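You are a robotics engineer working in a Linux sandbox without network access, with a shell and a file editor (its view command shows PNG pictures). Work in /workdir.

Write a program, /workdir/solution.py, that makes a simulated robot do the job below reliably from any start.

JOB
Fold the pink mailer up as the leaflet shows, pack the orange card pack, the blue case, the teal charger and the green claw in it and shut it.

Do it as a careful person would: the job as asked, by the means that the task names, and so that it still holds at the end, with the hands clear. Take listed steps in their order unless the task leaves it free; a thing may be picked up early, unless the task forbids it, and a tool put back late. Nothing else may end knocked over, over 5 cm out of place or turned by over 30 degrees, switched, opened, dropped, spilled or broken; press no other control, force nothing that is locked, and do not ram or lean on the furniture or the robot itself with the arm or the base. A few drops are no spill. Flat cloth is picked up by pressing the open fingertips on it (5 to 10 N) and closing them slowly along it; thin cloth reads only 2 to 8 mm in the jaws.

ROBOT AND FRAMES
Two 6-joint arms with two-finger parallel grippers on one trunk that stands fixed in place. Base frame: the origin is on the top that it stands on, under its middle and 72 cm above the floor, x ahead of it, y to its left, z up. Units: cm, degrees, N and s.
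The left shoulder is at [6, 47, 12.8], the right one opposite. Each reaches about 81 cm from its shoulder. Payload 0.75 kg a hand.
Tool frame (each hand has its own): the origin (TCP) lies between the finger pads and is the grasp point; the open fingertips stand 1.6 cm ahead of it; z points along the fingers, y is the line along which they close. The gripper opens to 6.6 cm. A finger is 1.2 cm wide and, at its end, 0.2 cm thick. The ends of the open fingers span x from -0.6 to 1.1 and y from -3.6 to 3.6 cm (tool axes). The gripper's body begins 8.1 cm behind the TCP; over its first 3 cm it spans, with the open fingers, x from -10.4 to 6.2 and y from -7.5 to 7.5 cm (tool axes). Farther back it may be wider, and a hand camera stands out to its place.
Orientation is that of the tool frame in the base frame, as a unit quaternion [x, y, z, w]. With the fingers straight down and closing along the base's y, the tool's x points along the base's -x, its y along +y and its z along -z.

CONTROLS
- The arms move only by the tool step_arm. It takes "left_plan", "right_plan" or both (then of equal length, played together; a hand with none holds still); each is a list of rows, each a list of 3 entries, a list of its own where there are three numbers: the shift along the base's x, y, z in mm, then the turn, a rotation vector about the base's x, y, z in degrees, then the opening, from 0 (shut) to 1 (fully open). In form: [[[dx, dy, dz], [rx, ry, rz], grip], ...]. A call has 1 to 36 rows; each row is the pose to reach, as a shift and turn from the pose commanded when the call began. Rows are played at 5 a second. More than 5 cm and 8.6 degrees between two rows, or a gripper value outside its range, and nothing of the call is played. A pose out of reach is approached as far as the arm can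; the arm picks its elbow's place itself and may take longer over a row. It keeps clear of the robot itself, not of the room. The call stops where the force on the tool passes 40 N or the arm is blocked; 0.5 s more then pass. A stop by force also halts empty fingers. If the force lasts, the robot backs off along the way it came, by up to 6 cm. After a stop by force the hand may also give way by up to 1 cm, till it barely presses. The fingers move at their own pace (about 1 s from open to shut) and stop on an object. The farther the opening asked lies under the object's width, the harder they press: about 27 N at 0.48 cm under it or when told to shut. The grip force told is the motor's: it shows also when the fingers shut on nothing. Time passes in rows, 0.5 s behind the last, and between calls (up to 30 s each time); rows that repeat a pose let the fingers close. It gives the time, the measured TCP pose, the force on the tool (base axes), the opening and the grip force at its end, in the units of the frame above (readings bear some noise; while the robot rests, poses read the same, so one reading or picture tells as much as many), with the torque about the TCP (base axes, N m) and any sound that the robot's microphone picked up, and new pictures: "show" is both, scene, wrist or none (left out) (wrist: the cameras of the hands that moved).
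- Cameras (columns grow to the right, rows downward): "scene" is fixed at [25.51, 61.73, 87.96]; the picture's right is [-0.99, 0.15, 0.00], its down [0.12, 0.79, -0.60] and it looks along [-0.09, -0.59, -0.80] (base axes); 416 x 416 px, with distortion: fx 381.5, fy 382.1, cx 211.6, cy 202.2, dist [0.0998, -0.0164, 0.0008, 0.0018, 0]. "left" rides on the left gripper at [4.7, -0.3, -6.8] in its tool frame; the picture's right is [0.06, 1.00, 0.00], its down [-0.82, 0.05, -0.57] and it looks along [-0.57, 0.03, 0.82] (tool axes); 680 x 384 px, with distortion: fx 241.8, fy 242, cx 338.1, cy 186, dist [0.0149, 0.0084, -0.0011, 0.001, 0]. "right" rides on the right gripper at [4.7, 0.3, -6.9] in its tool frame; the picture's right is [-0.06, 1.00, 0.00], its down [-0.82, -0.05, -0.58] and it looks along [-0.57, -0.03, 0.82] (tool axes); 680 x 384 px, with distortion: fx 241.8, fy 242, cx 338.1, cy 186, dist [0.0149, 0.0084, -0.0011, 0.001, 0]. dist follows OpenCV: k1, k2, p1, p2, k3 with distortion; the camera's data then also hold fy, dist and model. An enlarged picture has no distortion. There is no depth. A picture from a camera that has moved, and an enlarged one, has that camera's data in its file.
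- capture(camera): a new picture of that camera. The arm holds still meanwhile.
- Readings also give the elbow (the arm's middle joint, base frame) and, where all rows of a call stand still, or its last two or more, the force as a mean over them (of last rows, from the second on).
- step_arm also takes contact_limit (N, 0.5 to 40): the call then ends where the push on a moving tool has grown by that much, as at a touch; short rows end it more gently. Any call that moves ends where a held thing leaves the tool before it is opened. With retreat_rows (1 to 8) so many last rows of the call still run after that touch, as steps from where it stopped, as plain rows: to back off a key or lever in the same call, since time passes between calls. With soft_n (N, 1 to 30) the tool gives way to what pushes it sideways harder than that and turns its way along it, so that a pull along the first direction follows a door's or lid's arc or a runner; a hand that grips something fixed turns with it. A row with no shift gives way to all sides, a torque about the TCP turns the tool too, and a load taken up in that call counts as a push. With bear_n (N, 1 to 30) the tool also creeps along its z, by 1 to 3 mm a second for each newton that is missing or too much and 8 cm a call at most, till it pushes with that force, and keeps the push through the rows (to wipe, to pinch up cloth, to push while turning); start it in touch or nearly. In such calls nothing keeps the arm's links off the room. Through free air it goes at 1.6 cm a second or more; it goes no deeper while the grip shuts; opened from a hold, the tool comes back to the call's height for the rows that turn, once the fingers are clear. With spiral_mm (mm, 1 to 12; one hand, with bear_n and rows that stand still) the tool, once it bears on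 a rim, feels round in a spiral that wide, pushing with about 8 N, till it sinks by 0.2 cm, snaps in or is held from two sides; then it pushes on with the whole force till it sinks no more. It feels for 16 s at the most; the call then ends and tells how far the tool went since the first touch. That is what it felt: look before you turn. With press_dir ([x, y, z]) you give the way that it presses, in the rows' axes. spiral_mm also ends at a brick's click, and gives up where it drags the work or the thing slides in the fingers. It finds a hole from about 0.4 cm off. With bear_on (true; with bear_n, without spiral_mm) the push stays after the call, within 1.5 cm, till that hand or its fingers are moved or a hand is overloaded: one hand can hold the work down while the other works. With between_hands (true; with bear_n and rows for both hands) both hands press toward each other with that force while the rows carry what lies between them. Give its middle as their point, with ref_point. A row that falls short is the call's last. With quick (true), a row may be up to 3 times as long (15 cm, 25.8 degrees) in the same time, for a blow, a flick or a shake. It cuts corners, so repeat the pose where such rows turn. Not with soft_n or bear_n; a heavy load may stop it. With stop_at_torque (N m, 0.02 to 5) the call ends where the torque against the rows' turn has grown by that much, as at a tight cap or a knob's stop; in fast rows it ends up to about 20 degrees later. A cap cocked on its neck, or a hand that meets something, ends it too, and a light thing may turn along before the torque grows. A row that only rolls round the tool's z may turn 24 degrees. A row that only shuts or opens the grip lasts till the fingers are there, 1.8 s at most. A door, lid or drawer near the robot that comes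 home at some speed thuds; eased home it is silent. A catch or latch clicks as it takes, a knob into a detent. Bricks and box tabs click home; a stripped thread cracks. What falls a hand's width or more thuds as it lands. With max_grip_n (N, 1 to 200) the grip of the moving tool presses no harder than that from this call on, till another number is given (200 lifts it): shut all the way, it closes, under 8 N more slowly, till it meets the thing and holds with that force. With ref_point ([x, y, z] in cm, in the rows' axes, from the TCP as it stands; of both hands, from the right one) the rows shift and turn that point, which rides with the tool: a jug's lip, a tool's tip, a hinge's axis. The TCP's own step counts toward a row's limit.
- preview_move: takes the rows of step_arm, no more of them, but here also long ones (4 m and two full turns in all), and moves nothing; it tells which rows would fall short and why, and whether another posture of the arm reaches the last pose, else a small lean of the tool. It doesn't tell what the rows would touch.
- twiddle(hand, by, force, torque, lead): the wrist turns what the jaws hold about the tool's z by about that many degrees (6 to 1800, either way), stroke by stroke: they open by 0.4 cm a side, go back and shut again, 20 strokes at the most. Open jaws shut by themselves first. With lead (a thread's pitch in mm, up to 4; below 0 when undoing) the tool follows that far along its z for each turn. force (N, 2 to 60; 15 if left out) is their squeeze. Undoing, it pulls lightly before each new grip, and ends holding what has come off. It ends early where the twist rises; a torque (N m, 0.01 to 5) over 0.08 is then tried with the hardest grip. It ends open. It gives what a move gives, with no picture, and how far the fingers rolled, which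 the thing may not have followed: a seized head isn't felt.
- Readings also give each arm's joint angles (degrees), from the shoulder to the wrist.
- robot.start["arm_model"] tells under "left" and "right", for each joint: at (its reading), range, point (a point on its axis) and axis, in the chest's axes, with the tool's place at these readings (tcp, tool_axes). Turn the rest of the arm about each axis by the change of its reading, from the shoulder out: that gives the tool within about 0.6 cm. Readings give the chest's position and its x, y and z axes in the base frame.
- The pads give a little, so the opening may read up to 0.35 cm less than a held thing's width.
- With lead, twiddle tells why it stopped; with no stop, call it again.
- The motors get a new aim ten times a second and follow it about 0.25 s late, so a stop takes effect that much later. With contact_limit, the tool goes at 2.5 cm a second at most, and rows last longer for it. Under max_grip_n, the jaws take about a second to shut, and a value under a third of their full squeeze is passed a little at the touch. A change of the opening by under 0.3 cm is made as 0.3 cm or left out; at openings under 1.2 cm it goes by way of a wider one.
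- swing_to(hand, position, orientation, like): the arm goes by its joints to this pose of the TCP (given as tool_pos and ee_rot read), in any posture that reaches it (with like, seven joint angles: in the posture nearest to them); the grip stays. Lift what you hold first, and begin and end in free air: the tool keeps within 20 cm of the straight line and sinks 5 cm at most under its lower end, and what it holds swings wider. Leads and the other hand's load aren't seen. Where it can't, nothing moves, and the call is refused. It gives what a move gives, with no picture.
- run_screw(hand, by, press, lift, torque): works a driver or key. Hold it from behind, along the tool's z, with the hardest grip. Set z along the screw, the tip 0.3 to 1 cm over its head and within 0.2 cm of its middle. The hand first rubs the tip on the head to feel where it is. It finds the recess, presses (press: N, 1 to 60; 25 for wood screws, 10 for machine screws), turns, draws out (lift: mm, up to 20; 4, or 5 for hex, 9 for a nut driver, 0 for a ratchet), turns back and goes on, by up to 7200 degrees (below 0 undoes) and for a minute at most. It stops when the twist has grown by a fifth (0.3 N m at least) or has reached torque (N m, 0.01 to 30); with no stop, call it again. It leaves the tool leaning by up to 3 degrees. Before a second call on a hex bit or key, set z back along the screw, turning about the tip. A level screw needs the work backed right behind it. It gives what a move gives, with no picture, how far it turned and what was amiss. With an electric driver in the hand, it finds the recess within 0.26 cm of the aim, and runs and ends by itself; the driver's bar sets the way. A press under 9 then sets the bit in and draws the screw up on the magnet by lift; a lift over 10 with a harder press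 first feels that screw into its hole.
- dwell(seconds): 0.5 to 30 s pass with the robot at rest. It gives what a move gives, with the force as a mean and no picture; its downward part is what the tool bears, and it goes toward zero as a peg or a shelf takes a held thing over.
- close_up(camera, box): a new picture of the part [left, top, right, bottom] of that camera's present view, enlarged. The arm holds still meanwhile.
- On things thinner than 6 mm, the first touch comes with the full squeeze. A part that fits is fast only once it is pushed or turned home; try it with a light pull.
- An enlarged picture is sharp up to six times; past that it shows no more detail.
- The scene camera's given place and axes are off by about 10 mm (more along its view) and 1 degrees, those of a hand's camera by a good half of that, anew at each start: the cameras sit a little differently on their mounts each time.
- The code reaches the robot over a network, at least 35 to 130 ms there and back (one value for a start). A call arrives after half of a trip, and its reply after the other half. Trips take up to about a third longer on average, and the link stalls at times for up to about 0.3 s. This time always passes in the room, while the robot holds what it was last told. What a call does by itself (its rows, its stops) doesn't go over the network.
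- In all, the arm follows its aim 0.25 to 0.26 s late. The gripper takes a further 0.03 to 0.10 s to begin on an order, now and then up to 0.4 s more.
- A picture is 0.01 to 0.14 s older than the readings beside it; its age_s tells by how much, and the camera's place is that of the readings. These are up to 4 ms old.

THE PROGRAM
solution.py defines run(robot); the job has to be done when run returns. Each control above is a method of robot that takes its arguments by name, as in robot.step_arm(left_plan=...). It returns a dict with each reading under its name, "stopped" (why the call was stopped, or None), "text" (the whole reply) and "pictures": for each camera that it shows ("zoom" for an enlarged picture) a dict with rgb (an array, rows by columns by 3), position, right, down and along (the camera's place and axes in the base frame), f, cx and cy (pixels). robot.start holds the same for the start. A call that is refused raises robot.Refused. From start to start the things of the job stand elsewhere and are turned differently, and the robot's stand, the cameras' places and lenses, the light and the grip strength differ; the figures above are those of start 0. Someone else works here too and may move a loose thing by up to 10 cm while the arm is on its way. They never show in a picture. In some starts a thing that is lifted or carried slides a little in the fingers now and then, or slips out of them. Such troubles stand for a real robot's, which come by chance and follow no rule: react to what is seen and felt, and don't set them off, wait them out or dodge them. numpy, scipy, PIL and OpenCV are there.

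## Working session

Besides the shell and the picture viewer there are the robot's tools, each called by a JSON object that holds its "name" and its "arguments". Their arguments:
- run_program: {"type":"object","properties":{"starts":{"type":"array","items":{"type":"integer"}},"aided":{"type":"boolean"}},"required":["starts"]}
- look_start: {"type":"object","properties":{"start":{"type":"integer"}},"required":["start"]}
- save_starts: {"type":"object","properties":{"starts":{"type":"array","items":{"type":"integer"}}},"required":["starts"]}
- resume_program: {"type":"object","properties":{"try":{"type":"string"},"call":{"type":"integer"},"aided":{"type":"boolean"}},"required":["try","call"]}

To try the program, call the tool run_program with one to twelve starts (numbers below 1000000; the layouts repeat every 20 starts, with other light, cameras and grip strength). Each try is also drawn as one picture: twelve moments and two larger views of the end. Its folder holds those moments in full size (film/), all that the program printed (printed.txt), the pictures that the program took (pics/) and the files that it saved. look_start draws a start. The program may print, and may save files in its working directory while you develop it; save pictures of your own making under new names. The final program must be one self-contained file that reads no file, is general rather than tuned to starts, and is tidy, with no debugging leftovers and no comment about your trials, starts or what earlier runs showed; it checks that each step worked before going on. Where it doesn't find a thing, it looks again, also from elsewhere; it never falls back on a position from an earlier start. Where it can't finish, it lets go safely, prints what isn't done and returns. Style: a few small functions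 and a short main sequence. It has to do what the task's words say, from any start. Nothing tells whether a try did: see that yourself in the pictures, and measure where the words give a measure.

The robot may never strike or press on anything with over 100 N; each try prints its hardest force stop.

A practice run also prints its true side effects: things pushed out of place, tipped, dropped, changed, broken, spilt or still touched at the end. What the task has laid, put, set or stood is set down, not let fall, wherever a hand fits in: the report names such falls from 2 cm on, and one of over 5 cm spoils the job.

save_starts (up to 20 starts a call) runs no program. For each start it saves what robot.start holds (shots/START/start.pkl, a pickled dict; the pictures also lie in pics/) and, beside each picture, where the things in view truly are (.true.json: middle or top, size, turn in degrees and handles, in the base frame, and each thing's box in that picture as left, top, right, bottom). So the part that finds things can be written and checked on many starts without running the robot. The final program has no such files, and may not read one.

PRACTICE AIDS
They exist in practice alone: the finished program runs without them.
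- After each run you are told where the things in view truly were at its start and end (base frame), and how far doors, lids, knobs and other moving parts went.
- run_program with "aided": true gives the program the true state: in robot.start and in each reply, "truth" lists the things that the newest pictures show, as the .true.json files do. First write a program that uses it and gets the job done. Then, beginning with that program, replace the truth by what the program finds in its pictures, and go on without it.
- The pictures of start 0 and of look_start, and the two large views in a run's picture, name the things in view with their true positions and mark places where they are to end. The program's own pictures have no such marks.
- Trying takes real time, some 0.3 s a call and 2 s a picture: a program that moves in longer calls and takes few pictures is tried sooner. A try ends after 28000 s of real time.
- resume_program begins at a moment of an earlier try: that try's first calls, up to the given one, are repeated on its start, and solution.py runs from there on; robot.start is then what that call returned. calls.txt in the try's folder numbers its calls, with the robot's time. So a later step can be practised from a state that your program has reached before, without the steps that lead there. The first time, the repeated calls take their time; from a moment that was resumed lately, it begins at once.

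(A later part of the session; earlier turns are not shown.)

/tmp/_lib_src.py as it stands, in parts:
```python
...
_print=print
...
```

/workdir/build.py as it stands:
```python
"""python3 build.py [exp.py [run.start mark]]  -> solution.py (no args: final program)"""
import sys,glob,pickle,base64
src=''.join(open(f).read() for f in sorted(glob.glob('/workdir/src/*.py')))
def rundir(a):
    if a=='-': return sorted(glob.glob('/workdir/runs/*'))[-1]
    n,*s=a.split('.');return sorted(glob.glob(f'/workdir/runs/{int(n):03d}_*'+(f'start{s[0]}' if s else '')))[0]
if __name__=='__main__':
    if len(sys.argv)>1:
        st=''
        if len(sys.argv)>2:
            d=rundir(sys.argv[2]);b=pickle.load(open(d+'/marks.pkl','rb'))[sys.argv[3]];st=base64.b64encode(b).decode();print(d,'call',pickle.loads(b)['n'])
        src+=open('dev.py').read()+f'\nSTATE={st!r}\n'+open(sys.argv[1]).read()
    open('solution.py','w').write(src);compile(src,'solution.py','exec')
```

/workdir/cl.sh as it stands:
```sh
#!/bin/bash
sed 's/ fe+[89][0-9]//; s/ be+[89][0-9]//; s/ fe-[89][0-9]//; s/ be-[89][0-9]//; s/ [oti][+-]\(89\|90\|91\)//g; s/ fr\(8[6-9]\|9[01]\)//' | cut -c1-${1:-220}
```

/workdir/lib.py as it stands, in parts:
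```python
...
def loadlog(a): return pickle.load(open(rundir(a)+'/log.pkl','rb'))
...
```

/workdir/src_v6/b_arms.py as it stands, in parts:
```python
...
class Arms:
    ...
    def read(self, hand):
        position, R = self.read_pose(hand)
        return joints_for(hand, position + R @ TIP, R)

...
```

```bash
cd /workdir && cat src/g_pack.py; cat dev.py
```

```text
# ---------------------------------------------------------------- the things

# Size, how much its edges are rounded off, hue and its tolerance, how high above its foot the fingertips take it, and
# its x in the mailer. Fingers cannot go down close to a wall, so to make room for the next thing they go down
# between the things at one x and push them apart, ending at another x and this wide.
Thing = namedtuple('Thing', 'size chamfer hue tolerance grip x spread')
THINGS = {'orange card pack': Thing((8.5, 5.2, 2), 0, 25, 15, .45, -4.1, None),
          'blue case': Thing((10.5, 3.9, 2), .4, 222, 20, .45, 4.7, (.65, .65, OPEN)),
          'teal charger': Thing((4, 3.4, 2.2), .25, 176, 20, .55, -.4, (3, 2.35, 3.3)),
          'green claw': Thing((8, 3.7, 3.5), .9, 125, 28, 2, 2.35, None)}
BOARD, PACKED_Y = .6, .3
PACKING_TOOLS = [pointing(bearing, tilt) for bearing in (-90, 90) for tilt in (0, 8, -8, 16, -16)]


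def coloured(view, name):
    hue, saturation, value = view.hsv
    return (abs(hue - THINGS[name].hue) < THINGS[name].tolerance) & (saturation > .36) & (value > 24)


def spot_board(views):
    """The place of the dark board that the things lie on, or None."""
    def shape(points):
        beyond = np.maximum(abs(points[..., 0]) - 16, abs(points[..., 1]) - 8)
        return np.select([beyond < -2, beyond < 0, beyond < 1.5], [.3, 1, -1.3])

    grid, maps = table_grid((-15, -60), (70, 60), .5, BOARD), []
    for view in views:
        pixels, value = view.pixels(grid), view.hsv[2]
        white = np.percentile(sample(value, pixels)[view.shows(pixels)], 85) if view.shows(pixels).any() else 1
        thing = np.any([coloured(view, name) for name in THINGS], 0)
        score = np.select([thing, view.is_pink | (value > .62 * white), value > .22 * white], [2, -1, 1])
        maps.append(sample(score, pixels))
    patches = [cv2.blur(sum(sample(coloured(view, name), view.pixels(grid)) for view in views), (3, 3)) > .6 for name in THINGS]
    among_things = np.uint8(sum(distance_transform_edt(~patch) < 34 for patch in patches if patch.any()) + 0 * maps[0] > 2)
    place, worth = best_match(np.sum(maps, 0) / (np.count_nonzero(maps, 0) + .3), grid, shape, 20, range(0, 180, 2), among_things)
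    return place if worth > .5 else None


def spot_thing(cell, views, name):
    """The rough place of a thing on the table, or None."""
    grid = table_grid((-10, -60), (70, 60), .5, 2)
    votes = sum(cv2.blur(sample(coloured(view, name), view.pixels(grid)), (7, 7)) for view in views)
    votes = (votes - cv2.blur(votes, (31, 31))) * (cell.inland(grid) > 1)
    best = (votes / (1 + np.linalg.norm(grid - cell.board * [1, 1, 0], axis=-1) / 40)).argmax()
    return grid.reshape(-1, 3)[best] if votes.flat[best] > .4 else None


def fit_thing(view, name, near, placing, guesses):
    """The numbers x for which a block of the thing's size, with the axes and middle placing(x), fills the thing's outline; or None.
    Part of the thing may be hidden, so the block may reach beyond the outline in some directions."""
    def errors(x):
        R, middle = placing(x)
        beyond = ((view.pixels(corners @ R.T + middle) @ directions).max(0) - extent) / scale
        return np.where(beyond > 0, .3 * np.tanh(beyond / .3) * in_picture, beyond)

    size, chamfer = THINGS[name][:2]
    corners = np.array([corner * (size - chamfer * cut) for corner in product((-.5, .5), repeat=3) for cut in 2 - 2 * np.eye(3)])
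    directions = np.array([cos(np.arange(0, 360, 10)), sin(np.arange(0, 360, 10))])
    scale = view.scale(near)
    pixels = np.argwhere(cv2.morphologyEx(np.uint8(coloured(view, name)), cv2.MORPH_OPEN, np.ones((3, 3))))[:, ::-1]
    pixels = pixels[np.linalg.norm(pixels - view.pixels(near), axis=1) < (size[0] + 1) * scale]
    if len(pixels) < .3 * size[0] * size[1] * scale ** 2:
        return None
    chroma = (view.hsv[1] * view.hsv[2])[pixels[:, 1], pixels[:, 0]]
    pixels = pixels[chroma > .3 * np.percentile(chroma, 70)]        # without its glow on what is near
    extent = (pixels @ directions).max(0)
    in_picture = (pixels[~view.shows(pixels)] @ directions).max(0, initial=-np.inf) < extent - 3
    best = min((least_squares(errors, guess, loss='soft_l1', f_scale=.2, x_scale=[1, 1, 15]) for guess in guesses), key=lambda fit: fit.cost)
    return best.x if best.fun.min() > -1 and (in_picture & (abs(best.fun) < .22)).sum() > max(5, .4 * in_picture.sum()) else None


def ground(cell, place):
    """The height of what a thing at this place lies on."""
    def within(middle, half):
        return (abs(((place - middle) @ turn(middle[2] * Z))[:2]) < half).all()

    return BOARD if within(cell.board, (16, 8)) else CARD if within(place_of(cell.box), (OUTER_X, WALL_Y)) else 0


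def see_thing(cell, view, name):
    """The place (x, y, yaw) of a thing that lies in view, or None."""
    def placing(place):
        return turn(place[2] * Z), [*place[:2], ground(cell, near) + THINGS[name].size[2] / 2]

    near = spot_thing(cell, [view], name)
    return None if near is None else fit_thing(view, name, near, placing, [[*near[:2], yaw] for yaw in range(10, 180, 30)])


def lies_inside(cell, view, name):
    grid = table_grid((-9.5, -6), (9.6, 6.1), .25, 2) @ turn(cell.box['yaw'] * Z).T + place_of(cell.box) * [1, 1, 0]
    return sample(coloured(view, name), view.pixels(grid)).sum() * .25 ** 2 > 4


def find_thing(cell, name):
    """Look for a thing around the board and the mailer, from several sides. Gives its place (None in the mailer) and the view."""
    for attempt, share in product(range(3), (0, 1, .5)):
        target = (cell.board + share * (place_of(cell.box) - cell.board)) * [1, 1, 0]
        hand = min(HANDS, key=lambda hand: np.linalg.norm(target - SHOULDER[hand]))
        cell.park(OTHER[hand])
        watch(cell, hand, target, attempt=attempt + len(cell.setbacks))
        view = cell.picture(hand)
        if lies_inside(cell, view, name):
            return None, view
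        if (found := see_thing(cell, view, name)) is not None:
            return found, view
    raise Failed(f'the {name} is nowhere to be seen')


def setting_down(name, R, shift=0 * Z):
    """The poses over and at a thing's place in the mailer, if it hangs shifted from its proper place in the fingers."""
    thing = THINGS[name]
    return [Pose([thing.x, PACKED_Y, CARD + thing.grip + height] - shift, R, thing.size[1] - 1.5) for height in (10, 3, 0)]


def lower(arms, hand, pose):
    """Feel the way down to a pose. Gives the height above it at which something is in the way, or 0."""
    for height in 3.6, 2.7, 1.8, .9, 0:
        arms.follow(hand, [pose._replace(tip=pose.tip + height * Z, step=.7 if height > 3 else .3)])
        if (reached := arms.pose(hand).tip[2] - pose.tip[2]) > height + .55:
            return reached
    return 0


def making_room(start, end, width):
    def stroke(arms, hand, path):
        arms.follow(hand, [path[-1]._replace(gap=0)] if lower(arms, hand, path[0]) > 1 else path[1:])

    return Work([[Pose(np.array([x, PACKED_Y, z]), R, gap, step=.1 if z < 1 else STEADY)
                  for x, z, gap in [(start, 10, 0), (start, .9, 0), *[(end, .9, width)] * 4, (end, 1.9, width - 1.5), (end, 10, width - 1.5)]]
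                 for R in PACKING_TOOLS], stroke=stroke)


def shift_in_hand(cell, hand, name):
    """How far a thing that is held over the mailer has slid in the fingers, in the mailer's axes."""
    def placing(x):
        return R @ turn(x[2] * X) @ turn(90 * Z), middle + R @ [0, *x[:2]]

    R, middle = turn(cell.box['yaw'] * Z), cell.arms.pose(hand).tip + (THINGS[name].size[2] / 2 - THINGS[name].grip) * Z
    found = fit_thing(cell.picture(hand), name, middle, placing, [[.1, .1, tilt] for tilt in (-30, 5, 30)])
    return 0 * Z if found is None else np.array([0, np.clip(found[0], -2, 2), np.clip(found[1] + .3, -1.5, 0)])


def picking_up(cell, hand, name, place, R):
    """The easier of two paths that pick a thing up so that it can be set down with the tool axes R, and its strain."""
    (_, width, height), grip = THINGS[name].size, THINGS[name].grip + .6 * (1 + R[2, 2])
    tip, wide, held = (ground(cell, place) + grip) * Z, min(OPEN, width + 2.2), width - 1.5
    path = [Pose(tip - 9 * R[:, 2], R, OPEN), Pose(tip + (height + .7 - grip) * R[:, 2] / R[2, 2], R, wide), Pose(tip, R, wide, step=CREEP)]
    path += [Pose(tip, R, wide)] + [Pose(tip, R, held)] * 4
    places = place + [[0, 0, 90], [0, 0, -90]]
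    costs = strain(cell, hand, path, places)
    path = [at_place(places[costs.argmin()], pose) for pose in path]
    away = .9 * unit((path[-1].tip - SHOULDER[hand]) * [1, 1, 0]) * (distance(swept(path), BASES[hand]).min() < 9)
    return path + [Pose(path[-1].tip + away + up * Z, path[-1].R, held, step=step) for up, step in ((.6, .3), (3, SLOW), (7, STEADY))], costs.min()


def pick_up(cell, hand, name, place, R):
    """Come down on the thing in two stages, with a look at each in case it has been moved; then take it."""
    cell.park(OTHER[hand])
    stage = 0
    for _ in range(9):
        path, cost = picking_up(cell, hand, name, place, R)
        if cost == np.inf:
            break
        if stage == 2:
            cell.arms.follow(hand, path[1:])
            if is_loaded(cell, hand):
                return path
            break
        cell.travel(hand, path[0])
        cell.arms.follow(hand, path[1:1 + stage])
        if (seen := see_thing(cell, cell.picture(hand), name)) is None:
            break
        seen[2] -= 180 * np.round((seen[2] - place[2]) / 180)
        if (abs((seen - place) @ turn(place[2] * Z)) > [(2, 2, 17), (1.5, .8, 17)][stage]).any():
            cell.arms.follow(hand, path[:1])
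            place, stage = seen, 0
        else:
            place, stage = (seen, place)[stage], stage + 1
    raise Failed(f'the {name} could not be picked up')


def is_loaded(cell, hand):
    return cell.arms.pose(hand).gap > 1.5 and cell.arms.reading[hand + '_grasp_force'] > 3


def put_down(cell, hand, path):
    """Set down what the hand holds by going backward along a path that would pick it up."""
    now = cell.arms.aimed(hand)
    cell.arms.follow(hand, [Pose(now.tip + max(0, 10 - now.tip[2]) * Z, now.R, now.gap, step=SLOW)])
    cell.travel(hand, path[-1], load=True)
    cell.arms.follow(hand, [pose._replace(step=.3) for pose in path[:2:-1]] + path[3:4] * 3 + path[1::-1])


def low_parts(hand, paths):
    """Balls for those parts of an arm that cannot pass over the open lid as it picks a thing up on these paths."""
    balls = np.vstack([arm_balls(hand, joints_for(hand, *path[2][:2]), OPEN) for path in paths])
    return balls[balls[:, 2] - balls[:, 3] < END['tuck'] - WALL_Y + 1]


def bring_nearer(cell, name, place, view):
    """With a leaning hand, take a thing that an upright one cannot reach to a free part of the board."""
    def cost(hand, tilt, where):
        path, effort = picking_up(cell, hand, name, where, pointing(90, tilt))
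        return effort + abs(tilt) / 100 + 3 * (distance(swept(path), card).min() < 1)

    card = box_balls(cell.box)
    others = [spot for other in THINGS if other != name and (spot := spot_thing(cell, [view], other)) is not None]
    goals = [cell.board + turn(cell.board[2] * Z) @ [x, 0, yaw] for x in range(-12, 13, 3) for yaw in (60, 90, 120)]
    options = [(cost(hand, tilt, place) + cost(hand, tilt, goal) + min(cost(next_hand, 0, goal) for next_hand in HANDS), hand, tilt, goal)
               for goal in goals if all(np.linalg.norm((goal - spot)[:2]) > 8 for spot in others)
               for hand, tilt in product(HANDS, range(-40, 57, 8)) if cost(hand, tilt, place) < np.inf]
    total, hand, tilt, goal = min(options, key=lambda option: option[0], default=[np.inf] * 4)
    if total == np.inf:
        raise Failed(f'the {name} is out of reach')
    paths = [picking_up(cell, hand, name, where, pointing(90, tilt))[0] for where in (place, goal)]
    work = packing_work(cell, name, goal) or Work([setting_down(name, R) for R in PACKING_TOOLS])
    arrange(cell, work._replace(spared=low_parts(hand, paths)))
    pick_up(cell, hand, name, place, pointing(90, tilt))
    put_down(cell, hand, paths[1])


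def packing_work(cell, name, place):
    """The work of setting the thing down for the hand that has it easier, or None if it is hard for both."""
    best = 1.7 + len(cell.setbacks), None
    for hand in HANDS:
        picks = [(*picking_up(cell, hand, name, place, R), R) for R in PACKING_TOOLS]
        costs = [effort + 3 * (1 + R[2, 2]) for _, effort, R in picks]
        if min(costs) < best[0]:
            picks = [pick for pick, cost in zip(picks, costs) if cost < min(costs) + .4]
            work = Work([setting_down(name, R) for *_, R in picks], hands=[hand], spared=low_parts(hand, [path for path, *_ in picks]))
            best = min(best, (min(costs) + difficulty(cell, work) / 3, work), key=lambda option: option[0])
    return best[1]


def carry(cell, name, place, work):
    """Take a thing to its place in the mailer. It may come to lie on another, as long as the lid will still shut."""
    plan, (_, width, height) = arrange(cell, work), THINGS[name].size
    hand, R = plan.worker, plan.path[0].R
    picked = pick_up(cell, hand, name, place, R)
    try:
        cell.travel(hand, on_box(cell, plan.path)[0], load=True)
        glance(cell)
        if not is_loaded(cell, hand):
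            raise Failed(f'the {name} has slipped out')
        shift = shift_in_hand(cell, hand, name)
        for x in THINGS[name].x, 0, 4, -4:
            over, _, down = on_box(cell, setting_down(name, R, shift + (THINGS[name].x - x) * X))
            cell.arms.follow(hand, [over])
            if (above := lower(cell.arms, hand, down)) + height < 5.9:
                break
            cell.arms.follow(hand, [over])
        else:
            raise Failed(f'the {name} does not go down in the mailer')
    except Failed:
        if is_loaded(cell, hand):
            put_down(cell, hand, picked)
        raise
    cell.arms.follow(hand, [Pose(down.tip + (above + up) * Z, down.R, gap, step=SLOW)
                            for up, gap in [(0, down.gap), *[(0, width + .8)] * 4, (height + .8, width + .8)]] + [over._replace(gap=width + .8)])
    return hand


def pack(cell, name):
    place, view = find_thing(cell, name)
    if place is not None and packing_work(cell, name, place) is None:
        bring_nearer(cell, name, place, view)
        place, view = find_thing(cell, name)
    if place is not None and (work := packing_work(cell, name, place)):
        view = cell.picture(carry(cell, name, place, work))
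    if lies_inside(cell, view, name):
        cell.packed.append(name)
    look(cell)


# ======== development harness (not in the final program)
import pickle, base64, sys, time, traceback
np.set_printoptions(precision=2, suppress=True, linewidth=200)
class Spy:
    def __init__(s, robot, n=0):
        s.r=robot; s.start=robot.start; s.Refused=robot.Refused; s.log=[]; s.n=n; s.tag=''; s.cell=None; s.marks={}
        s.truth={t['name']:t for t in robot.start.get('truth',[])}
        s.log.append(s.strip('start',robot.start))
    def strip(s,name,r):
        e={k:v for k,v in r.items() if k!='pictures'}
        e.update(call=name,n=s.n,tag=s.tag,pictures={c:{k:v for k,v in p.items() if k!='rgb'} for c,p in (r.get('pictures') or {}).items()})
        if s.cell:
            e['aim']={h:tuple(s.cell.arms.aim[h]) for h in HANDS}; e['offset']=dict(s.cell.arms.offset); e['box']=dict(s.cell.box or {}); e['mounts']=dict(s.cell.mounts)
        return e
    def __getattr__(s,name):
        def call(**kw):
            r=getattr(s.r,name)(**kw); s.n+=1
            for t in r.get('truth',[]): s.truth[t['name']]=t
            s.log.append(s.strip(name,r)); return r
        return call
TRUE={'front':'front wall','back':'back wall','lid':'lid','tuck':'tuck flap'}
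for _n,_s in(('+','right'),('-','left')):
    TRUE.update({'outer'+_n:_s+' outer wall','top'+_n:_s+' wall top','inner'+_n:_s+' inner wall','front ear'+_n:_s+' front ear','back ear'+_n:_s+' back ear','wing'+_n:_s+' lid wing'})
def true_box(truth,box=None):
    m=truth['pink mailer']; b=dict(box or flat_box(0,0,0),x=m['centre'][0],y=m['centre'][1],yaw=m['yaw'])
    b['tipped']=m.get('tilt',0)*(m.get('tilt',0)>10)
    if box: b['yaw']+=180*round((box['yaw']-b['yaw'])/180)
    b.update({k:truth['pink mailer '+v]['now'] for k,v in TRUE.items() if 'pink mailer '+v in truth}); return b
def tag(cell,t): cell.robot.tag=t
def note(cell,*a): cell.robot.notes.append(' '.join(map(str,(cell.robot.n,*a))))
def mark(cell):
    a={k:v for k,v in vars(cell.arms).items() if k not in('robot','reading')}; a['aim']={h:tuple(v) for h,v in a['aim'].items()}
    a['reading']={k:v for k,v in cell.arms.reading.items() if k not in('pictures','truth','text')}
    c={k:v for k,v in vars(cell).items() if k not in('robot','arms','scene','furniture')}
    cell.robot.marks[str(cell.robot.n)]=pickle.dumps(dict(n=cell.robot.n,arms=a,cell=c,scene=cell.robot.scene_meta,truth=cell.robot.truth))
_job,_init=run,Cell.__init__
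def _resumed_init(cell,spy):
    st=spy.state
    if st:
        cell.arms=Arms.__new__(Arms); vars(cell.arms).update(clicks=0,last_moved=LEFT,adrift=False); vars(cell).update(unsure=[],locked=[],packed=[])
        cell.white=dict.fromkeys([*HANDS,'scene'],1); vars(cell).update(st['cell'],setbacks=[]); cell.box.setdefault('tipped',0); vars(cell.arms).update(st['arms'])
        cell.arms.aim={h:Posture(*v) for h,v in cell.arms.aim.items()}; cell.robot=cell.arms.robot=spy; spy.scene_meta=st['scene']
        cell.scene=View(dict(st['scene'],rgb=np.zeros((416,416,3))),'scene',cell.arms); spy.truth={**st['truth'],**spy.truth}
        cell.set_board(*(cell.board if hasattr(cell,'board') else true_board(spy.truth)))
    else:
        spy.scene_meta=spy.log[0]['pictures']['scene']; _init(cell,spy)
    spy.cell=cell
Cell.__init__=_resumed_init
def run(robot):
    st=pickle.loads(base64.b64decode(STATE)) if STATE else None
    spy=Spy(robot,st['n'] if st else 0);spy.state=st;spy.notes=[];spy.op='';globals()['SPY']=spy
    try: _job(spy)
    except Enough: pass
    except Exception as e:
        print(' < '.join(f'{f.name}:{f.lineno}' for f in traceback.extract_tb(e.__traceback__)[::-1][:5]),repr(e)[:300])
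    finally:
        pickle.dump(spy.log,open('log.pkl','wb')); pickle.dump(spy.marks,open('marks.pkl','wb')); open('notes.txt','w').write('\n'.join(spy.notes)+'\n')
class Enough(Exception): pass
_print=print
def print(*a,**k):
    if 'SPY' in globals() and not globals().get('LOUD'):
        SPY.notes.append(' '.join(map(str,(SPY.n,'!!',*a))))
        if not str(a[0]).startswith('Stopped') and ' < ' not in str(a[0]): return
    _print(*a,**k)
def true_board(truth):
    b=truth['small work board'];d=np.array(truth['teal charger']['centre'])-truth['orange card pack']['centre'];yaw=b['yaw']-90
    return b['centre'][0],b['centre'][1],yaw+(180 if d@turn(yaw*Z)[:,0]<0 else 0)
def short(n): return ''.join(w[0] for w in n.split())+(n[-1] if n[-1] in '+-' else n[1:2])
def items(cell):
    T=cell.robot.truth;b=true_box(T,cell.box);R=turn(b['yaw']*Z)
    return ' | '.join(n[0]+' %.1f %.1f %.1f %d t%d'%(*((np.array(T[n]['centre'])-[b['x'],b['y'],0])@R),(T[n]['yaw']-b['yaw'])%180,T[n]['tilt']) for n in THINGS if n in T)
def wrap(f):
    old=globals()[f.__name__]
    return lambda *a,**k:f(old,*a,**k)
def compare(cell,what):
    spy=cell.robot;b=cell.box;old=vars(spy).get('old',{});spy.old=dict(b)
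    if 'pink mailer' not in spy.truth: return note(cell,what,place_of(b).round(1),*[f'{short(k)}{b[k]:.0f}' for k in TRUE if abs(b[k]-old.get(k,0))>4])
    fresh={t['name'] for e in spy.log[-3:] for t in e.get('truth',[])};t=true_box(spy.truth,b)
    note(cell,what,'%.0f %.0f %.0f'%tuple(place_of(b)),'e %.1f %.1f %.0f'%tuple(place_of(b)-place_of(t)),
         *['ti%.0f(%.0f)'%(b['tipped'],t['tipped'])]*bool(b['tipped'] or t['tipped']),*[f'{short(k)}{b[k]:.0f}'+(f'({t[k]:.0f})' if 'pink mailer '+v in fresh else '(?)') for k,v in TRUE.items() if abs(b[k]-old.get(k,0))>4 or ('pink mailer '+v in fresh and abs(b[k]-t[k])>4)])
@wrap
def survey(old,cell):
    if cell.box: return
    old(cell);compare(cell,'survey');mark(cell)
    if 'small work board' in cell.robot.truth: note(cell,'board',cell.board,np.array(true_board(cell.robot.truth)))
@wrap
def look(old,cell):
    tag(cell,'')
    try: old(cell)
    finally: compare(cell,'  look')
    mark(cell)
@wrap
def glance(old,cell):
    b=cell.box
    try: old(cell)
    finally:
        if cell.box is not b: compare(cell,'  GLANCE')
@wrap
def see_to(old,cell,step,is_done,act,**k):
    if globals().get('UNTIL') and UNTIL in step: raise Enough
    if is_done(): return
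    note(cell,'==',step,'t%.0f'%cell.arms.reading['clock']);op=cell.robot.op;cell.robot.op=short(step.split(' the ')[-1])
    old(cell,step,is_done,act,**k);mark(cell);cell.robot.op=op
    if step.startswith(('pack','mak')) and 'pink mailer' in cell.robot.truth: note(cell,'  ',items(cell))
@wrap
def lock_side(old,cell,side):
    if 'outer'+SIDE[side] not in cell.locked: old(cell,side);mark(cell)
@wrap
def slide(old,cell,way):
    note(cell,'  slide','%.0f %.0f %.0f'%tuple(way[-1]));op=cell.robot.op;cell.robot.op='slide'
    try: old(cell,way)
    finally: cell.robot.op=op
@wrap
def arrange(old,cell,work):
    p=old(cell,work)
    note(cell,'  plan %.2f'%p.cost,p.worker[0],'p',[i for i,q in enumerate(work.paths) if q is p.path],'h',[i for i,q in enumerate(work.holds) if q is p.hold]);return p
@wrap
def best_drag(old,cell,goal):
    way,holds=old(cell,goal);note(cell,'  way',len(way),'%.1f'%clear_places(cell,way,[shaped(cell.box)])[1:].min(),*[h[0] for h in holds]);return way,holds
@wrap
def put_down(old,cell,hand,path):
    note(cell,'  put',hand[0],'%.0f %.0f tilt%.0f'%(*path[3].tip[:2],np.degrees(np.arccos(-path[3].R[2,2]))));old(cell,hand,path)
    if globals().get('FAKE'): FAKE(cell,path)
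_travel,_move=Cell.travel,Arms.move
def _tagged(cell,hand,*a,**k):
    tag(cell,'');_travel(cell,hand,*a,**k);tag(cell,cell.robot.op+' '+hand[0])
def _fine(arms,paths,**k):
    n=globals().get('EVERY',{}).get(arms.robot.tag[:-2],999) if len(paths)==1 else 999
    for i in range(0,len([*paths.values()][0]),n): _move(arms,{h:p[i:i+n] for h,p in paths.items()},**k)
Cell.travel,Arms.move=_tagged,_fine
```

View /workdir/runs/048_start109/film.png

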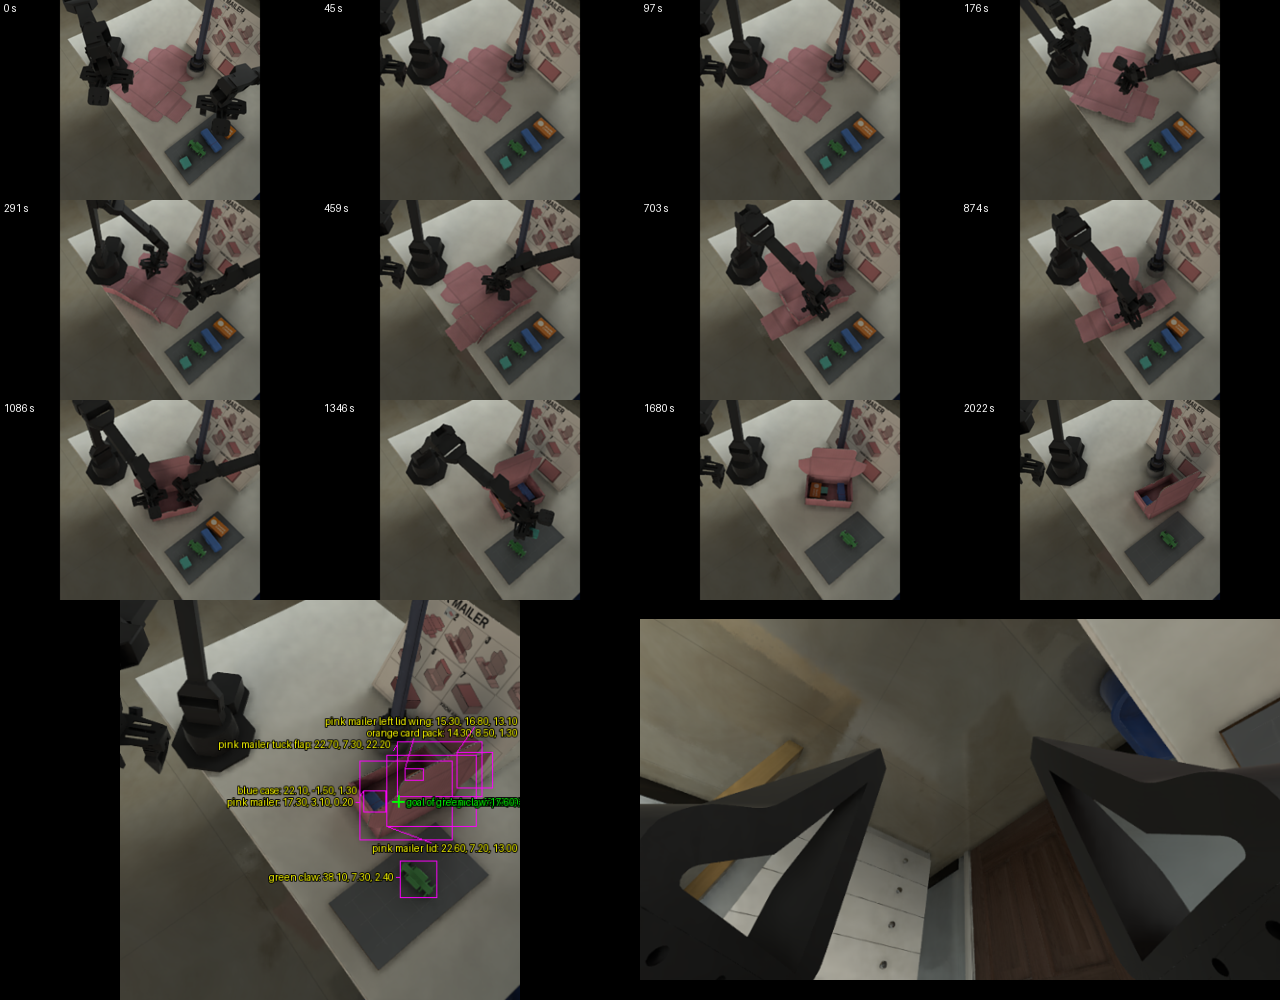

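```bash
cd /workdir && python3 no.py 48.109 560 999; echo; for s in 100 101 103 105 106 107 109 110 111 112 113 117; do echo "== $s"; grep '!!' runs/048_start$s/notes.txt | cut -c1-150; grep ' o -' runs/048_start$s/notes.txt | tail -1; done
```

```text
48.109  L564 {o -6.0 0.9 1.3 86 t0|b 6.5 1.0 1.3 93 t0|t -0.5 1.8 1.4 179 t0}
564 MAKING ROOM: P0.00l2, L576 E-1.1,-0.2,0 {o -6.2 0.9 1.3 86 t0|b 6.5 1.0 1.3 93 t0|t -1.8 1.7 1.4 176 t0}
576 GREEN CLAW: P0.00l1, <580 the green claw could not be picked up> L589 E-1.1,-0.2,0 S(15,-3,94)l#9 L601 i-=90(97) P0.19l2, put r 36 8 tilt32 P0.19l2, <621 the green claw could not be picked up> L631 P0.70l4, <640 the green claw could not be picked up> L650 S(21,-7,153)l L663(20,-7,151) P0.22l4, <670 the green claw could not be picked up> L679 P1.21l4, <688 the green claw could not be picked up> L697 P1.13l4, <706 the green claw could not be picked up> L715 S(16,3,311)r#15 L728(15,-9,219) S(17,3,309)l#7 L739(14,-9,248) S(16,3,308)r#17 L750 P0.39l2, <757 the green claw could not be picked up> L765 P1.44l2, <773 the green claw could not be picked up> L781 <781 packing the green claw did not work. Not don>

== 100
186 !! folding the back ear-: stopped in row 8 (right hand): the force on the tool passed its limit at 40 N (the readings are from after the stop); th
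586    o -6.3 0.7 1.3 87 t0 | b 6.8 1.2 1.3 92 t0 | t -2.0 0.3 1.4 177 t0 | g 2.3 0.9 2.1 89 t0
== 101
645    o -6.2 0.7 1.3 88 t0 | b 6.7 1.0 1.3 94 t0 | t -1.8 1.9 1.4 178 t0 | g 2.3 1.0 2.1 88 t0
== 103
68 !! folding the front: stopped in row 13 (right hand): the force on the tool passed its limit at 40 N (the readings are from after the stop); the co
87 !! folding the front: stopped in row 6 (right hand): the force on the tool passed its limit at 40 N (the readings are from after the stop); the com
582    o -6.2 2.0 1.3 86 t0 | b 6.7 1.2 1.3 94 t0 | t -2.0 0.4 1.4 176 t0 | g 2.6 0.8 2.1 86 t4
== 105
613    o -6.4 0.8 1.3 86 t0 | b 6.8 1.0 1.3 93 t0 | t -2.0 1.5 1.4 177 t0 | g 2.0 0.9 2.1 89 t0
== 106
85 !! folding the front: stopped in row 8 (right hand): the force on the tool passed its limit at 40 N (the readings are from after the stop); the com
107 !! folding the front: stopped in row 5 (right hand): the force on the tool passed its limit at 40 N (the readings are from after the stop); the co
128 !! folding the front: stopped in row 27 (left hand): the force on the tool passed its limit at 40 N (the readings are from after the stop); the co
708    o -6.2 0.7 1.3 87 t0 | b 6.7 0.9 1.3 94 t0 | t -1.7 1.5 1.4 177 t0 | g 2.9 1.1 2.1 87 t5
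== 107
592    o -6.1 1.0 1.3 86 t0 | b 6.7 -0.7 1.3 89 t0 | t -1.7 1.8 1.4 176 t0 | g 2.4 0.9 2.1 89 t0
== 109
580 !! packing the green claw: the green claw could not be picked up
621 !! packing the green claw: the green claw could not be picked up
640 !! packing the green claw: the green claw could not be picked up
670 !! packing the green claw: the green claw could not be picked up
688 !! packing the green claw: the green claw could not be picked up
706 !! packing the green claw: the green claw could not be picked up
757 !! packing the green claw: the green claw could not be picked up
773 !! packing the green claw: the green claw could not be picked up
781 !! Stopped: packing the green claw did not work. Not done: pack the green claw, shut the mailer.
576    o -6.2 0.9 1.3 86 t0 | b 6.5 1.0 1.3 93 t0 | t -1.8 1.7 1.4 176 t0 | g -12.5 -21.2 2.3 109 t0
== 110
551    o -6.1 0.6 1.3 87 t0 | b 6.7 1.2 1.3 93 t0 | t -1.8 0.5 1.4 177 t0 | g 1.7 0.7 2.1 86 t10
== 111
614    o -6.1 0.7 1.3 88 t0 | b 6.9 1.1 1.3 95 t0 | t -1.7 1.6 1.4 178 t0 | g 2.4 0.4 2.1 90 t0
== 112
558    o -6.4 0.8 1.3 86 t0 | b 6.6 1.2 1.3 94 t0 | t -2.1 -0.1 1.4 177 t0 | g 2.2 0.6 2.1 91 t0
== 113
609    o -6.2 0.8 1.3 87 t0 | b 6.5 1.3 1.3 91 t0 | t -1.8 1.8 1.4 177 t0 | g 2.3 0.9 2.1 90 t0
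== 117
593    o -6.5 1.1 1.3 86 t0 | b 6.7 -0.8 1.3 88 t0 | t -2.2 1.7 1.4 176 t0 | g 2.0 0.7 2.1 92 t0
```

```bash
cd /workdir && cat t14.py; cat t16.py; cat lib.py; python3 sh.py 48.109 l 576 581 | ./cl.sh;  python3 sh.py 48.109 l 617 622 | ./cl.sh; python3 sh.py 48.109 l 633 641 | ./cl.sh; ls runs/048_start109/pics | tail -50 | tr '\n' ' '
```

```text
"""t14.py RUN.START name from to: see_thing in hand pictures"""
exec(open('lib.py').read())
def cell_at(r,n):
    marks=pickle.load(open(rundir(r)+'/marks.pkl','rb'));s=pickle.loads(marks[str(max(int(k) for k in marks if int(k)<=n))])
    cell=Cell.__new__(Cell);vars(cell).update(s['cell']);cell.set_board(*cell.board);return cell
if __name__=='__main__':
  ims=[]
  for k in range(1,len(sys.argv),4):
    r,name,lo,hi=sys.argv[k:k+4];name=[n for n in THINGS if n.startswith(name)][0];cell=cell_at(r,int(lo))
    c0=cell_at(r,min(map(int,pickle.load(open(rundir(r)+'/marks.pkl','rb')))));n0=min(map(int,pickle.load(open(rundir(r)+'/marks.pkl','rb'))));V=loadviews(r,range(n0+1));off=loadlog(r)[n0+2]['offset']
    for v in V: v.place=v.true_place(c0.mounts[v.camera],off.get(v.camera))
    c0.box.setdefault('tipped',0);white={h:table_colour(c0,[v for v in V if v.camera==h]) for h in HANDS};_print(white)
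    for v in loadviews(r,range(int(lo),int(hi)+1),white):
        if v.camera=='scene': continue
        s=see_thing(cell,v,name);t=v.truth[name];A=Arms.__new__(Arms);A.reading=v.reading;A.offset=v.e['offset'];p=A.pose(v.camera)
        _print(r,v.e['n'],v.camera[0],p.tip.round(1),'q6 %.0f'%np.degrees(A.read(v.camera)[5]),None if s is None else ((s-[*t['centre'][:2],t['yaw']+90*(name[0]=='t')]+[0,0,90])%[1e9,1e9,180]*[0,0,1]-[0,0,90]+(s-t['centre'])*[1,1,0]).round(1),t['centre'][:2])
        if s is None or len(ims)<3: ims.append(overlay(v,None,.5,1.3))
  tile(ims[:9],3)
exec(open('/workdir/dbg.py').read())
r=sys.argv[1];ns=[int(a) for a in sys.argv[2:]]
cell=real(r,ns[-1]+1)
V=loadviews(r,only=ns);ims=[]
g=table_grid((-26,-70),(74,70),.3);E=g[abs(cell.inland(g))<.1]
for v in V:
    im=overlay(v,v.e['box'],1,1.3)
    for p in v.pixels(E):
        if v.shows(p): cv2.circle(im,(int(p[0]),int(p[1])),1,(0,0,255))
    ims.append(im)
tile(ims,2)
"""offline access to the program's functions and to runs"""
import build,glob,json
_src=build.src+open('/workdir/dev.py').read();open('/tmp/_lib_src.py','w').write(_src)
exec(compile(_src,'/tmp/_lib_src.py','exec'))
from build import rundir
def loadlog(a): return pickle.load(open(rundir(a)+'/log.pkl','rb'))
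def loadviews(a,only=None,white={}):
    d=rundir(a);arms=Arms.__new__(Arms);out=[]
    L=loadlog(a);files=sorted((f for f in glob.glob(d+'/pics/*.png') if '/000_' not in f),key=lambda f:int(f.split('/')[-1].split('_')[0]));k=len(files)-sum(len(e['pictures']) for e in L[1:]);truth={}
    for e in L:
        if 'left_tool_pos' in e: arms.reading=e
        for t in e.get('truth',[]): truth[t['name']]=t
        if e['call']=='start': continue
        for c,p in e['pictures'].items():
            f=files[k];k+=1;assert f.endswith(c+'.png'),(f,c)
            if only is not None and e['n'] not in only: continue
            v=View(dict(p,rgb=cv2.imread(f)[...,::-1]),'scene' if c=='zoom' else c,arms,white.get(c,1));v.e=e;v.file=f;v.truth=dict(truth);v.reading=arms.reading
            v.place=v.true_place(e['mounts'][v.camera],e['offset'].get(v.camera));out.append(v)
    return out
def overlay(v,box,scale=1,gain=1):
    im=np.clip(v.rgb[...,::-1]*gain,0,255).astype('u1');im=cv2.resize(im,None,fx=scale,fy=scale,interpolation=cv2.INTER_AREA if scale<1 else cv2.INTER_CUBIC)
    if box:
        for p in edges_in(v,frames(box),v.place)[2]: im[int((p[1]+.5)*scale),int((p[0]+.5)*scale)]=(0,255,0)
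    return im
def tile(ims,cols,out='/workdir/v/a.png'):
    h=max(i.shape[0] for i in ims);rows=[np.hstack([np.pad(i,((0,h-i.shape[0]),(0,2),(0,0))) for i in ims[k:k+cols]]) for k in range(0,len(ims),cols)]
    w=max(r.shape[1] for r in rows);cv2.imwrite(out,np.vstack([np.pad(r,((0,2),(0,w-r.shape[1]),(0,0))) for r in rows]))
581 gcr l  |l -11.5 -22.7 11.6 e -0.1 -0.0 0.2 F 25 6 -6 g6.6
619 gcr l  |l 10.1 -21.6 6.7 e 0.0 0.3 1.9 F -2 -3 5 g6.0
621 gcr l  |l 9.7 -21.4 11.4 e -0.1 0.2 1.8 F 1 -0 -8 g2.2
622 gcr l  |l 9.7 -21.2 13.2 e -0.1 0.2 1.8 F -14 -10 3 g2.2
638 gcr l  |l 10.2 -21.8 6.4 e -0.0 0.3 1.6 F -3 -4 4 g5.8
640 gcr l  |l 9.8 -21.4 11.4 e 0.0 0.2 1.8 F 1 -0 -7 g2.2
641 gcr l  |l 9.8 -21.2 13.3 e -0.1 0.2 1.9 F -13 -13 3 g2.2
770_left.json 770_left.png 778_zoom.json 778_zoom.png 779_left.json 779_left.png 780_right.json 780_right.png 783_left.json 783_left.png 792_zoom.json 792_zoom.png 793_left.json 793_left.png 794_right.json 794_right.png 803_zoom.json 803_zoom.png 804_left.json 804_left.png 805_right.json 805_right.png 814_zoom.json 814_zoom.png 815_left.json 815_left.png 816_right.json 816_right.png 819_left.json 819_left.png 822_left.json 822_left.png 830_zoom.json 830_zoom.png 831_left.json 831_left.png 832_right.json 832_right.png 834_left.json 834_left.png 836_left.json 836_left.png 839_left.json 839_left.png 846_zoom.json 846_zoom.png 847_left.json 847_left.png 848_right.json 848_right.png 
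```

```bash
cd /workdir && cat > t18.py <<'E'
exec(open('lib.py').read())
L=loadlog(sys.argv[1])
for e in L:
    if int(sys.argv[2])<=e['n']<=int(sys.argv[3]):
        h=sys.argv[4]
        t=[t for t in e.get('truth',[]) if t['name'].startswith(sys.argv[5])]
        _print(e['n'],e['call'][:5],e.get(h+'_tool_pos'),e.get(h+'_finger_gap'),e.get(h+'_grasp_force'),(e.get('stopped') or '')[:50],[(x['centre'],x['yaw'],x['tilt']) for x in t])
E
python3 t18.py 48.109 577 581 left green; python3 t18.py 48.109 603 625 left green;  python3 t18.py 48.109 603 616 right green; python3 t18.py 48.109 636 643 left green; python3 t18.py 48.112 540 552 left green
```

```text
577 step_ [30.86, 14.88, 20.87] 6.61 0.1  [([42.8, 2.4, 2.3], 53.0, 0)]
578 captu None None None  [([42.8, 2.4, 2.3], 53.0, 0)]
579 step_ [44.4, 3.79, 13.34] 6.61 0.0  [([42.8, 2.4, 2.3], 53.0, 0)]
580 captu None None None  [([42.8, 2.4, 2.3], 53.0, 0)]
581 step_ [44.45, 3.75, 13.49] 6.61 0.0  [([42.8, 2.4, 2.3], 53.0, 0)]
603 step_ [33.16, 46.86, 27.46] 6.61 0.1  [([42.8, 2.4, 2.3], 53.0, 0)]
604 captu None None None  [([42.8, 2.4, 2.3], 53.0, 0)]
605 step_ [33.17, 46.86, 27.48] 6.61 0.1  [([42.8, 2.4, 2.3], 53.0, 0)]
606 step_ [33.21, 46.85, 27.5] 6.61 0.0  [([42.8, 2.4, 2.3], 53.0, 0)]
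607 captu None None None  [([42.8, 2.4, 2.3], 53.0, 0)]
608 step_ [33.19, 46.85, 27.63] 6.61 0.1  [([42.9, 2.2, 9.1], 54.0, 2)]
609 step_ [33.19, 46.85, 27.64] 6.61 0.1  [([42.9, 2.2, 9.3], 54.0, 2)]
610 step_ [33.19, 46.85, 27.66] 6.61 0.2  [([37.4, 7.9, 9.4], 49.0, 2)]
611 step_ [33.18, 46.88, 27.72] 6.61 0.1  [([37.6, 7.8, 2.3], 49.0, 0)]
612 step_ [33.17, 46.88, 27.74] 6.61 0.1  [([37.6, 7.8, 2.3], 49.0, 0)]
613 step_ [33.17, 46.88, 27.76] 6.61 0.1  [([37.6, 7.8, 2.3], 49.0, 0)]
614 step_ [26.44, 8.58, 22.72] 6.61 0.2  [([37.6, 7.8, 2.3], 49.0, 0)]
615 captu None None None  [([37.6, 7.8, 2.3], 49.0, 0)]
616 step_ [38.54, 8.18, 15.19] 6.61 0.0  [([37.6, 7.8, 2.3], 49.0, 0)]
617 captu None None None  [([37.6, 7.8, 2.3], 49.0, 0)]
618 step_ [38.43, 8.18, 15.14] 6.61 0.2  [([37.6, 7.8, 2.3], 49.0, 0)]
619 step_ [37.59, 7.53, 8.5] 5.99 0.0  [([37.6, 7.8, 2.3], 49.0, 0)]
620 captu None None None  [([37.6, 7.8, 2.3], 49.0, 0)]
621 step_ [37.37, 7.2, 13.26] 2.21 0.0  [([37.6, 7.8, 2.4], 49.0, 0)]
622 step_ [37.14, 7.18, 15.08] 2.21 0.0  [([37.6, 7.8, 2.4], 49.0, 0)]
623 step_ [37.46, 8.07, 22.31] 2.21 0.0  [([37.6, 7.8, 2.4], 49.0, 0)]
624 step_ [37.47, 8.07, 22.36] 2.21 0.0  [([37.6, 7.8, 2.4], 49.0, 0)]
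625 step_ [37.48, 8.05, 22.41] 2.21 0.0  [([37.6, 7.8, 2.4], 49.0, 0)]
603 step_ [39.55, -1.35, 12.21] 6.61 0.0  [([42.8, 2.4, 2.3], 53.0, 0)]
604 captu None None None  [([42.8, 2.4, 2.3], 53.0, 0)]
605 step_ [39.26, -1.45, 12.11] 6.61 0.1  [([42.8, 2.4, 2.3], 53.0, 0)]
606 step_ [41.55, 1.12, 6.7] 5.99 0.1  [([42.8, 2.4, 2.3], 53.0, 0)]
607 captu None None None  [([42.8, 2.4, 2.3], 53.0, 0)]
608 step_ [42.34, 2.11, 11.41] 3.5 32.2  [([42.9, 2.2, 9.1], 54.0, 2)]
609 step_ [42.36, 2.1, 11.65] 3.5 32.4  [([42.9, 2.2, 9.3], 54.0, 2)]
610 step_ [36.61, 7.86, 11.59] 3.5 32.2  [([37.4, 7.9, 9.4], 49.0, 2)]
611 step_ [36.8, 7.72, 4.4] 5.91 0.1  [([37.6, 7.8, 2.3], 49.0, 0)]
612 step_ [33.24, 4.53, 12.05] 6.52 0.1  [([37.6, 7.8, 2.3], 49.0, 0)]
613 step_ [33.05, -47.23, 25.2] 6.52 0.1  [([37.6, 7.8, 2.3], 49.0, 0)]
614 step_ [32.85, -47.29, 25.14] 6.52 0.0  [([37.6, 7.8, 2.3], 49.0, 0)]
615 captu None None None  [([37.6, 7.8, 2.3], 49.0, 0)]
616 step_ [32.74, -47.3, 25.12] 6.52 0.1  [([37.6, 7.8, 2.3], 49.0, 0)]
636 captu None None None  [([37.6, 7.8, 2.4], 49.0, 0)]
637 step_ [39.28, 9.43, 14.91] 6.58 0.0  [([37.6, 7.8, 2.4], 49.0, 0)]
638 step_ [38.03, 7.95, 8.16] 5.82 0.0  [([37.6, 7.8, 2.4], 49.0, 0)]
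639 captu None None None  [([37.6, 7.8, 2.4], 49.0, 0)]
640 step_ [37.58, 7.49, 13.25] 2.21 0.0  [([38.1, 7.3, 2.4], 49.0, 23)]
641 step_ [37.34, 7.48, 15.15] 2.21 0.1  [([38.1, 7.3, 2.4], 49.0, 23)]
642 step_ [38.11, 8.81, 22.12] 2.21 0.2  [([38.1, 7.3, 2.4], 49.0, 23)]
643 step_ [38.16, 8.84, 22.39] 2.21 0.1  [([38.1, 7.3, 2.4], 49.0, 23)]
540 step_ [23.89, 31.52, 6.52] 5.82 0.0  [([23.5, 31.7, 2.3], 100.0, 0)]
541 captu None None None  [([23.5, 31.7, 2.3], 100.0, 0)]
542 step_ [23.74, 31.76, 11.47] 3.34 33.3  [([23.7, 31.7, 9.5], 99.0, 0)]
543 step_ [25.39, 1.27, 14.31] 3.34 33.3  [([25.3, 0.5, 12.4], 2.0, 0)]
544 close None None None  [([25.3, 0.5, 12.3], 2.0, 0)]
545 captu None None None  [([25.3, 0.5, 12.3], 2.0, 0)]
546 step_ [25.6, 1.23, 14.3] 3.34 33.3  [([25.5, 0.5, 12.3], 2.0, 0)]
547 step_ [25.66, 1.19, 7.64] 3.34 32.8  [([25.6, 0.5, 5.7], 2.0, 0)]
548 step_ [25.64, 1.23, 6.8] 3.33 33.0  [([25.5, 0.5, 4.8], 2.0, 0)]
549 step_ [25.71, 1.22, 5.9] 3.33 32.4  [([25.6, 0.5, 3.9], 3.0, 0)]
550 step_ [25.77, 1.14, 4.97] 3.33 33.2  [([25.6, 0.4, 3.0], 2.0, 0)]
551 step_ [25.77, 1.08, 4.08] 3.33 33.2  [([25.7, 0.4, 2.1], 2.0, 0)]
552 step_ [25.56, 1.28, 14.17] 4.5 0.0  [([25.7, 0.4, 2.1], 2.0, 0)]
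```

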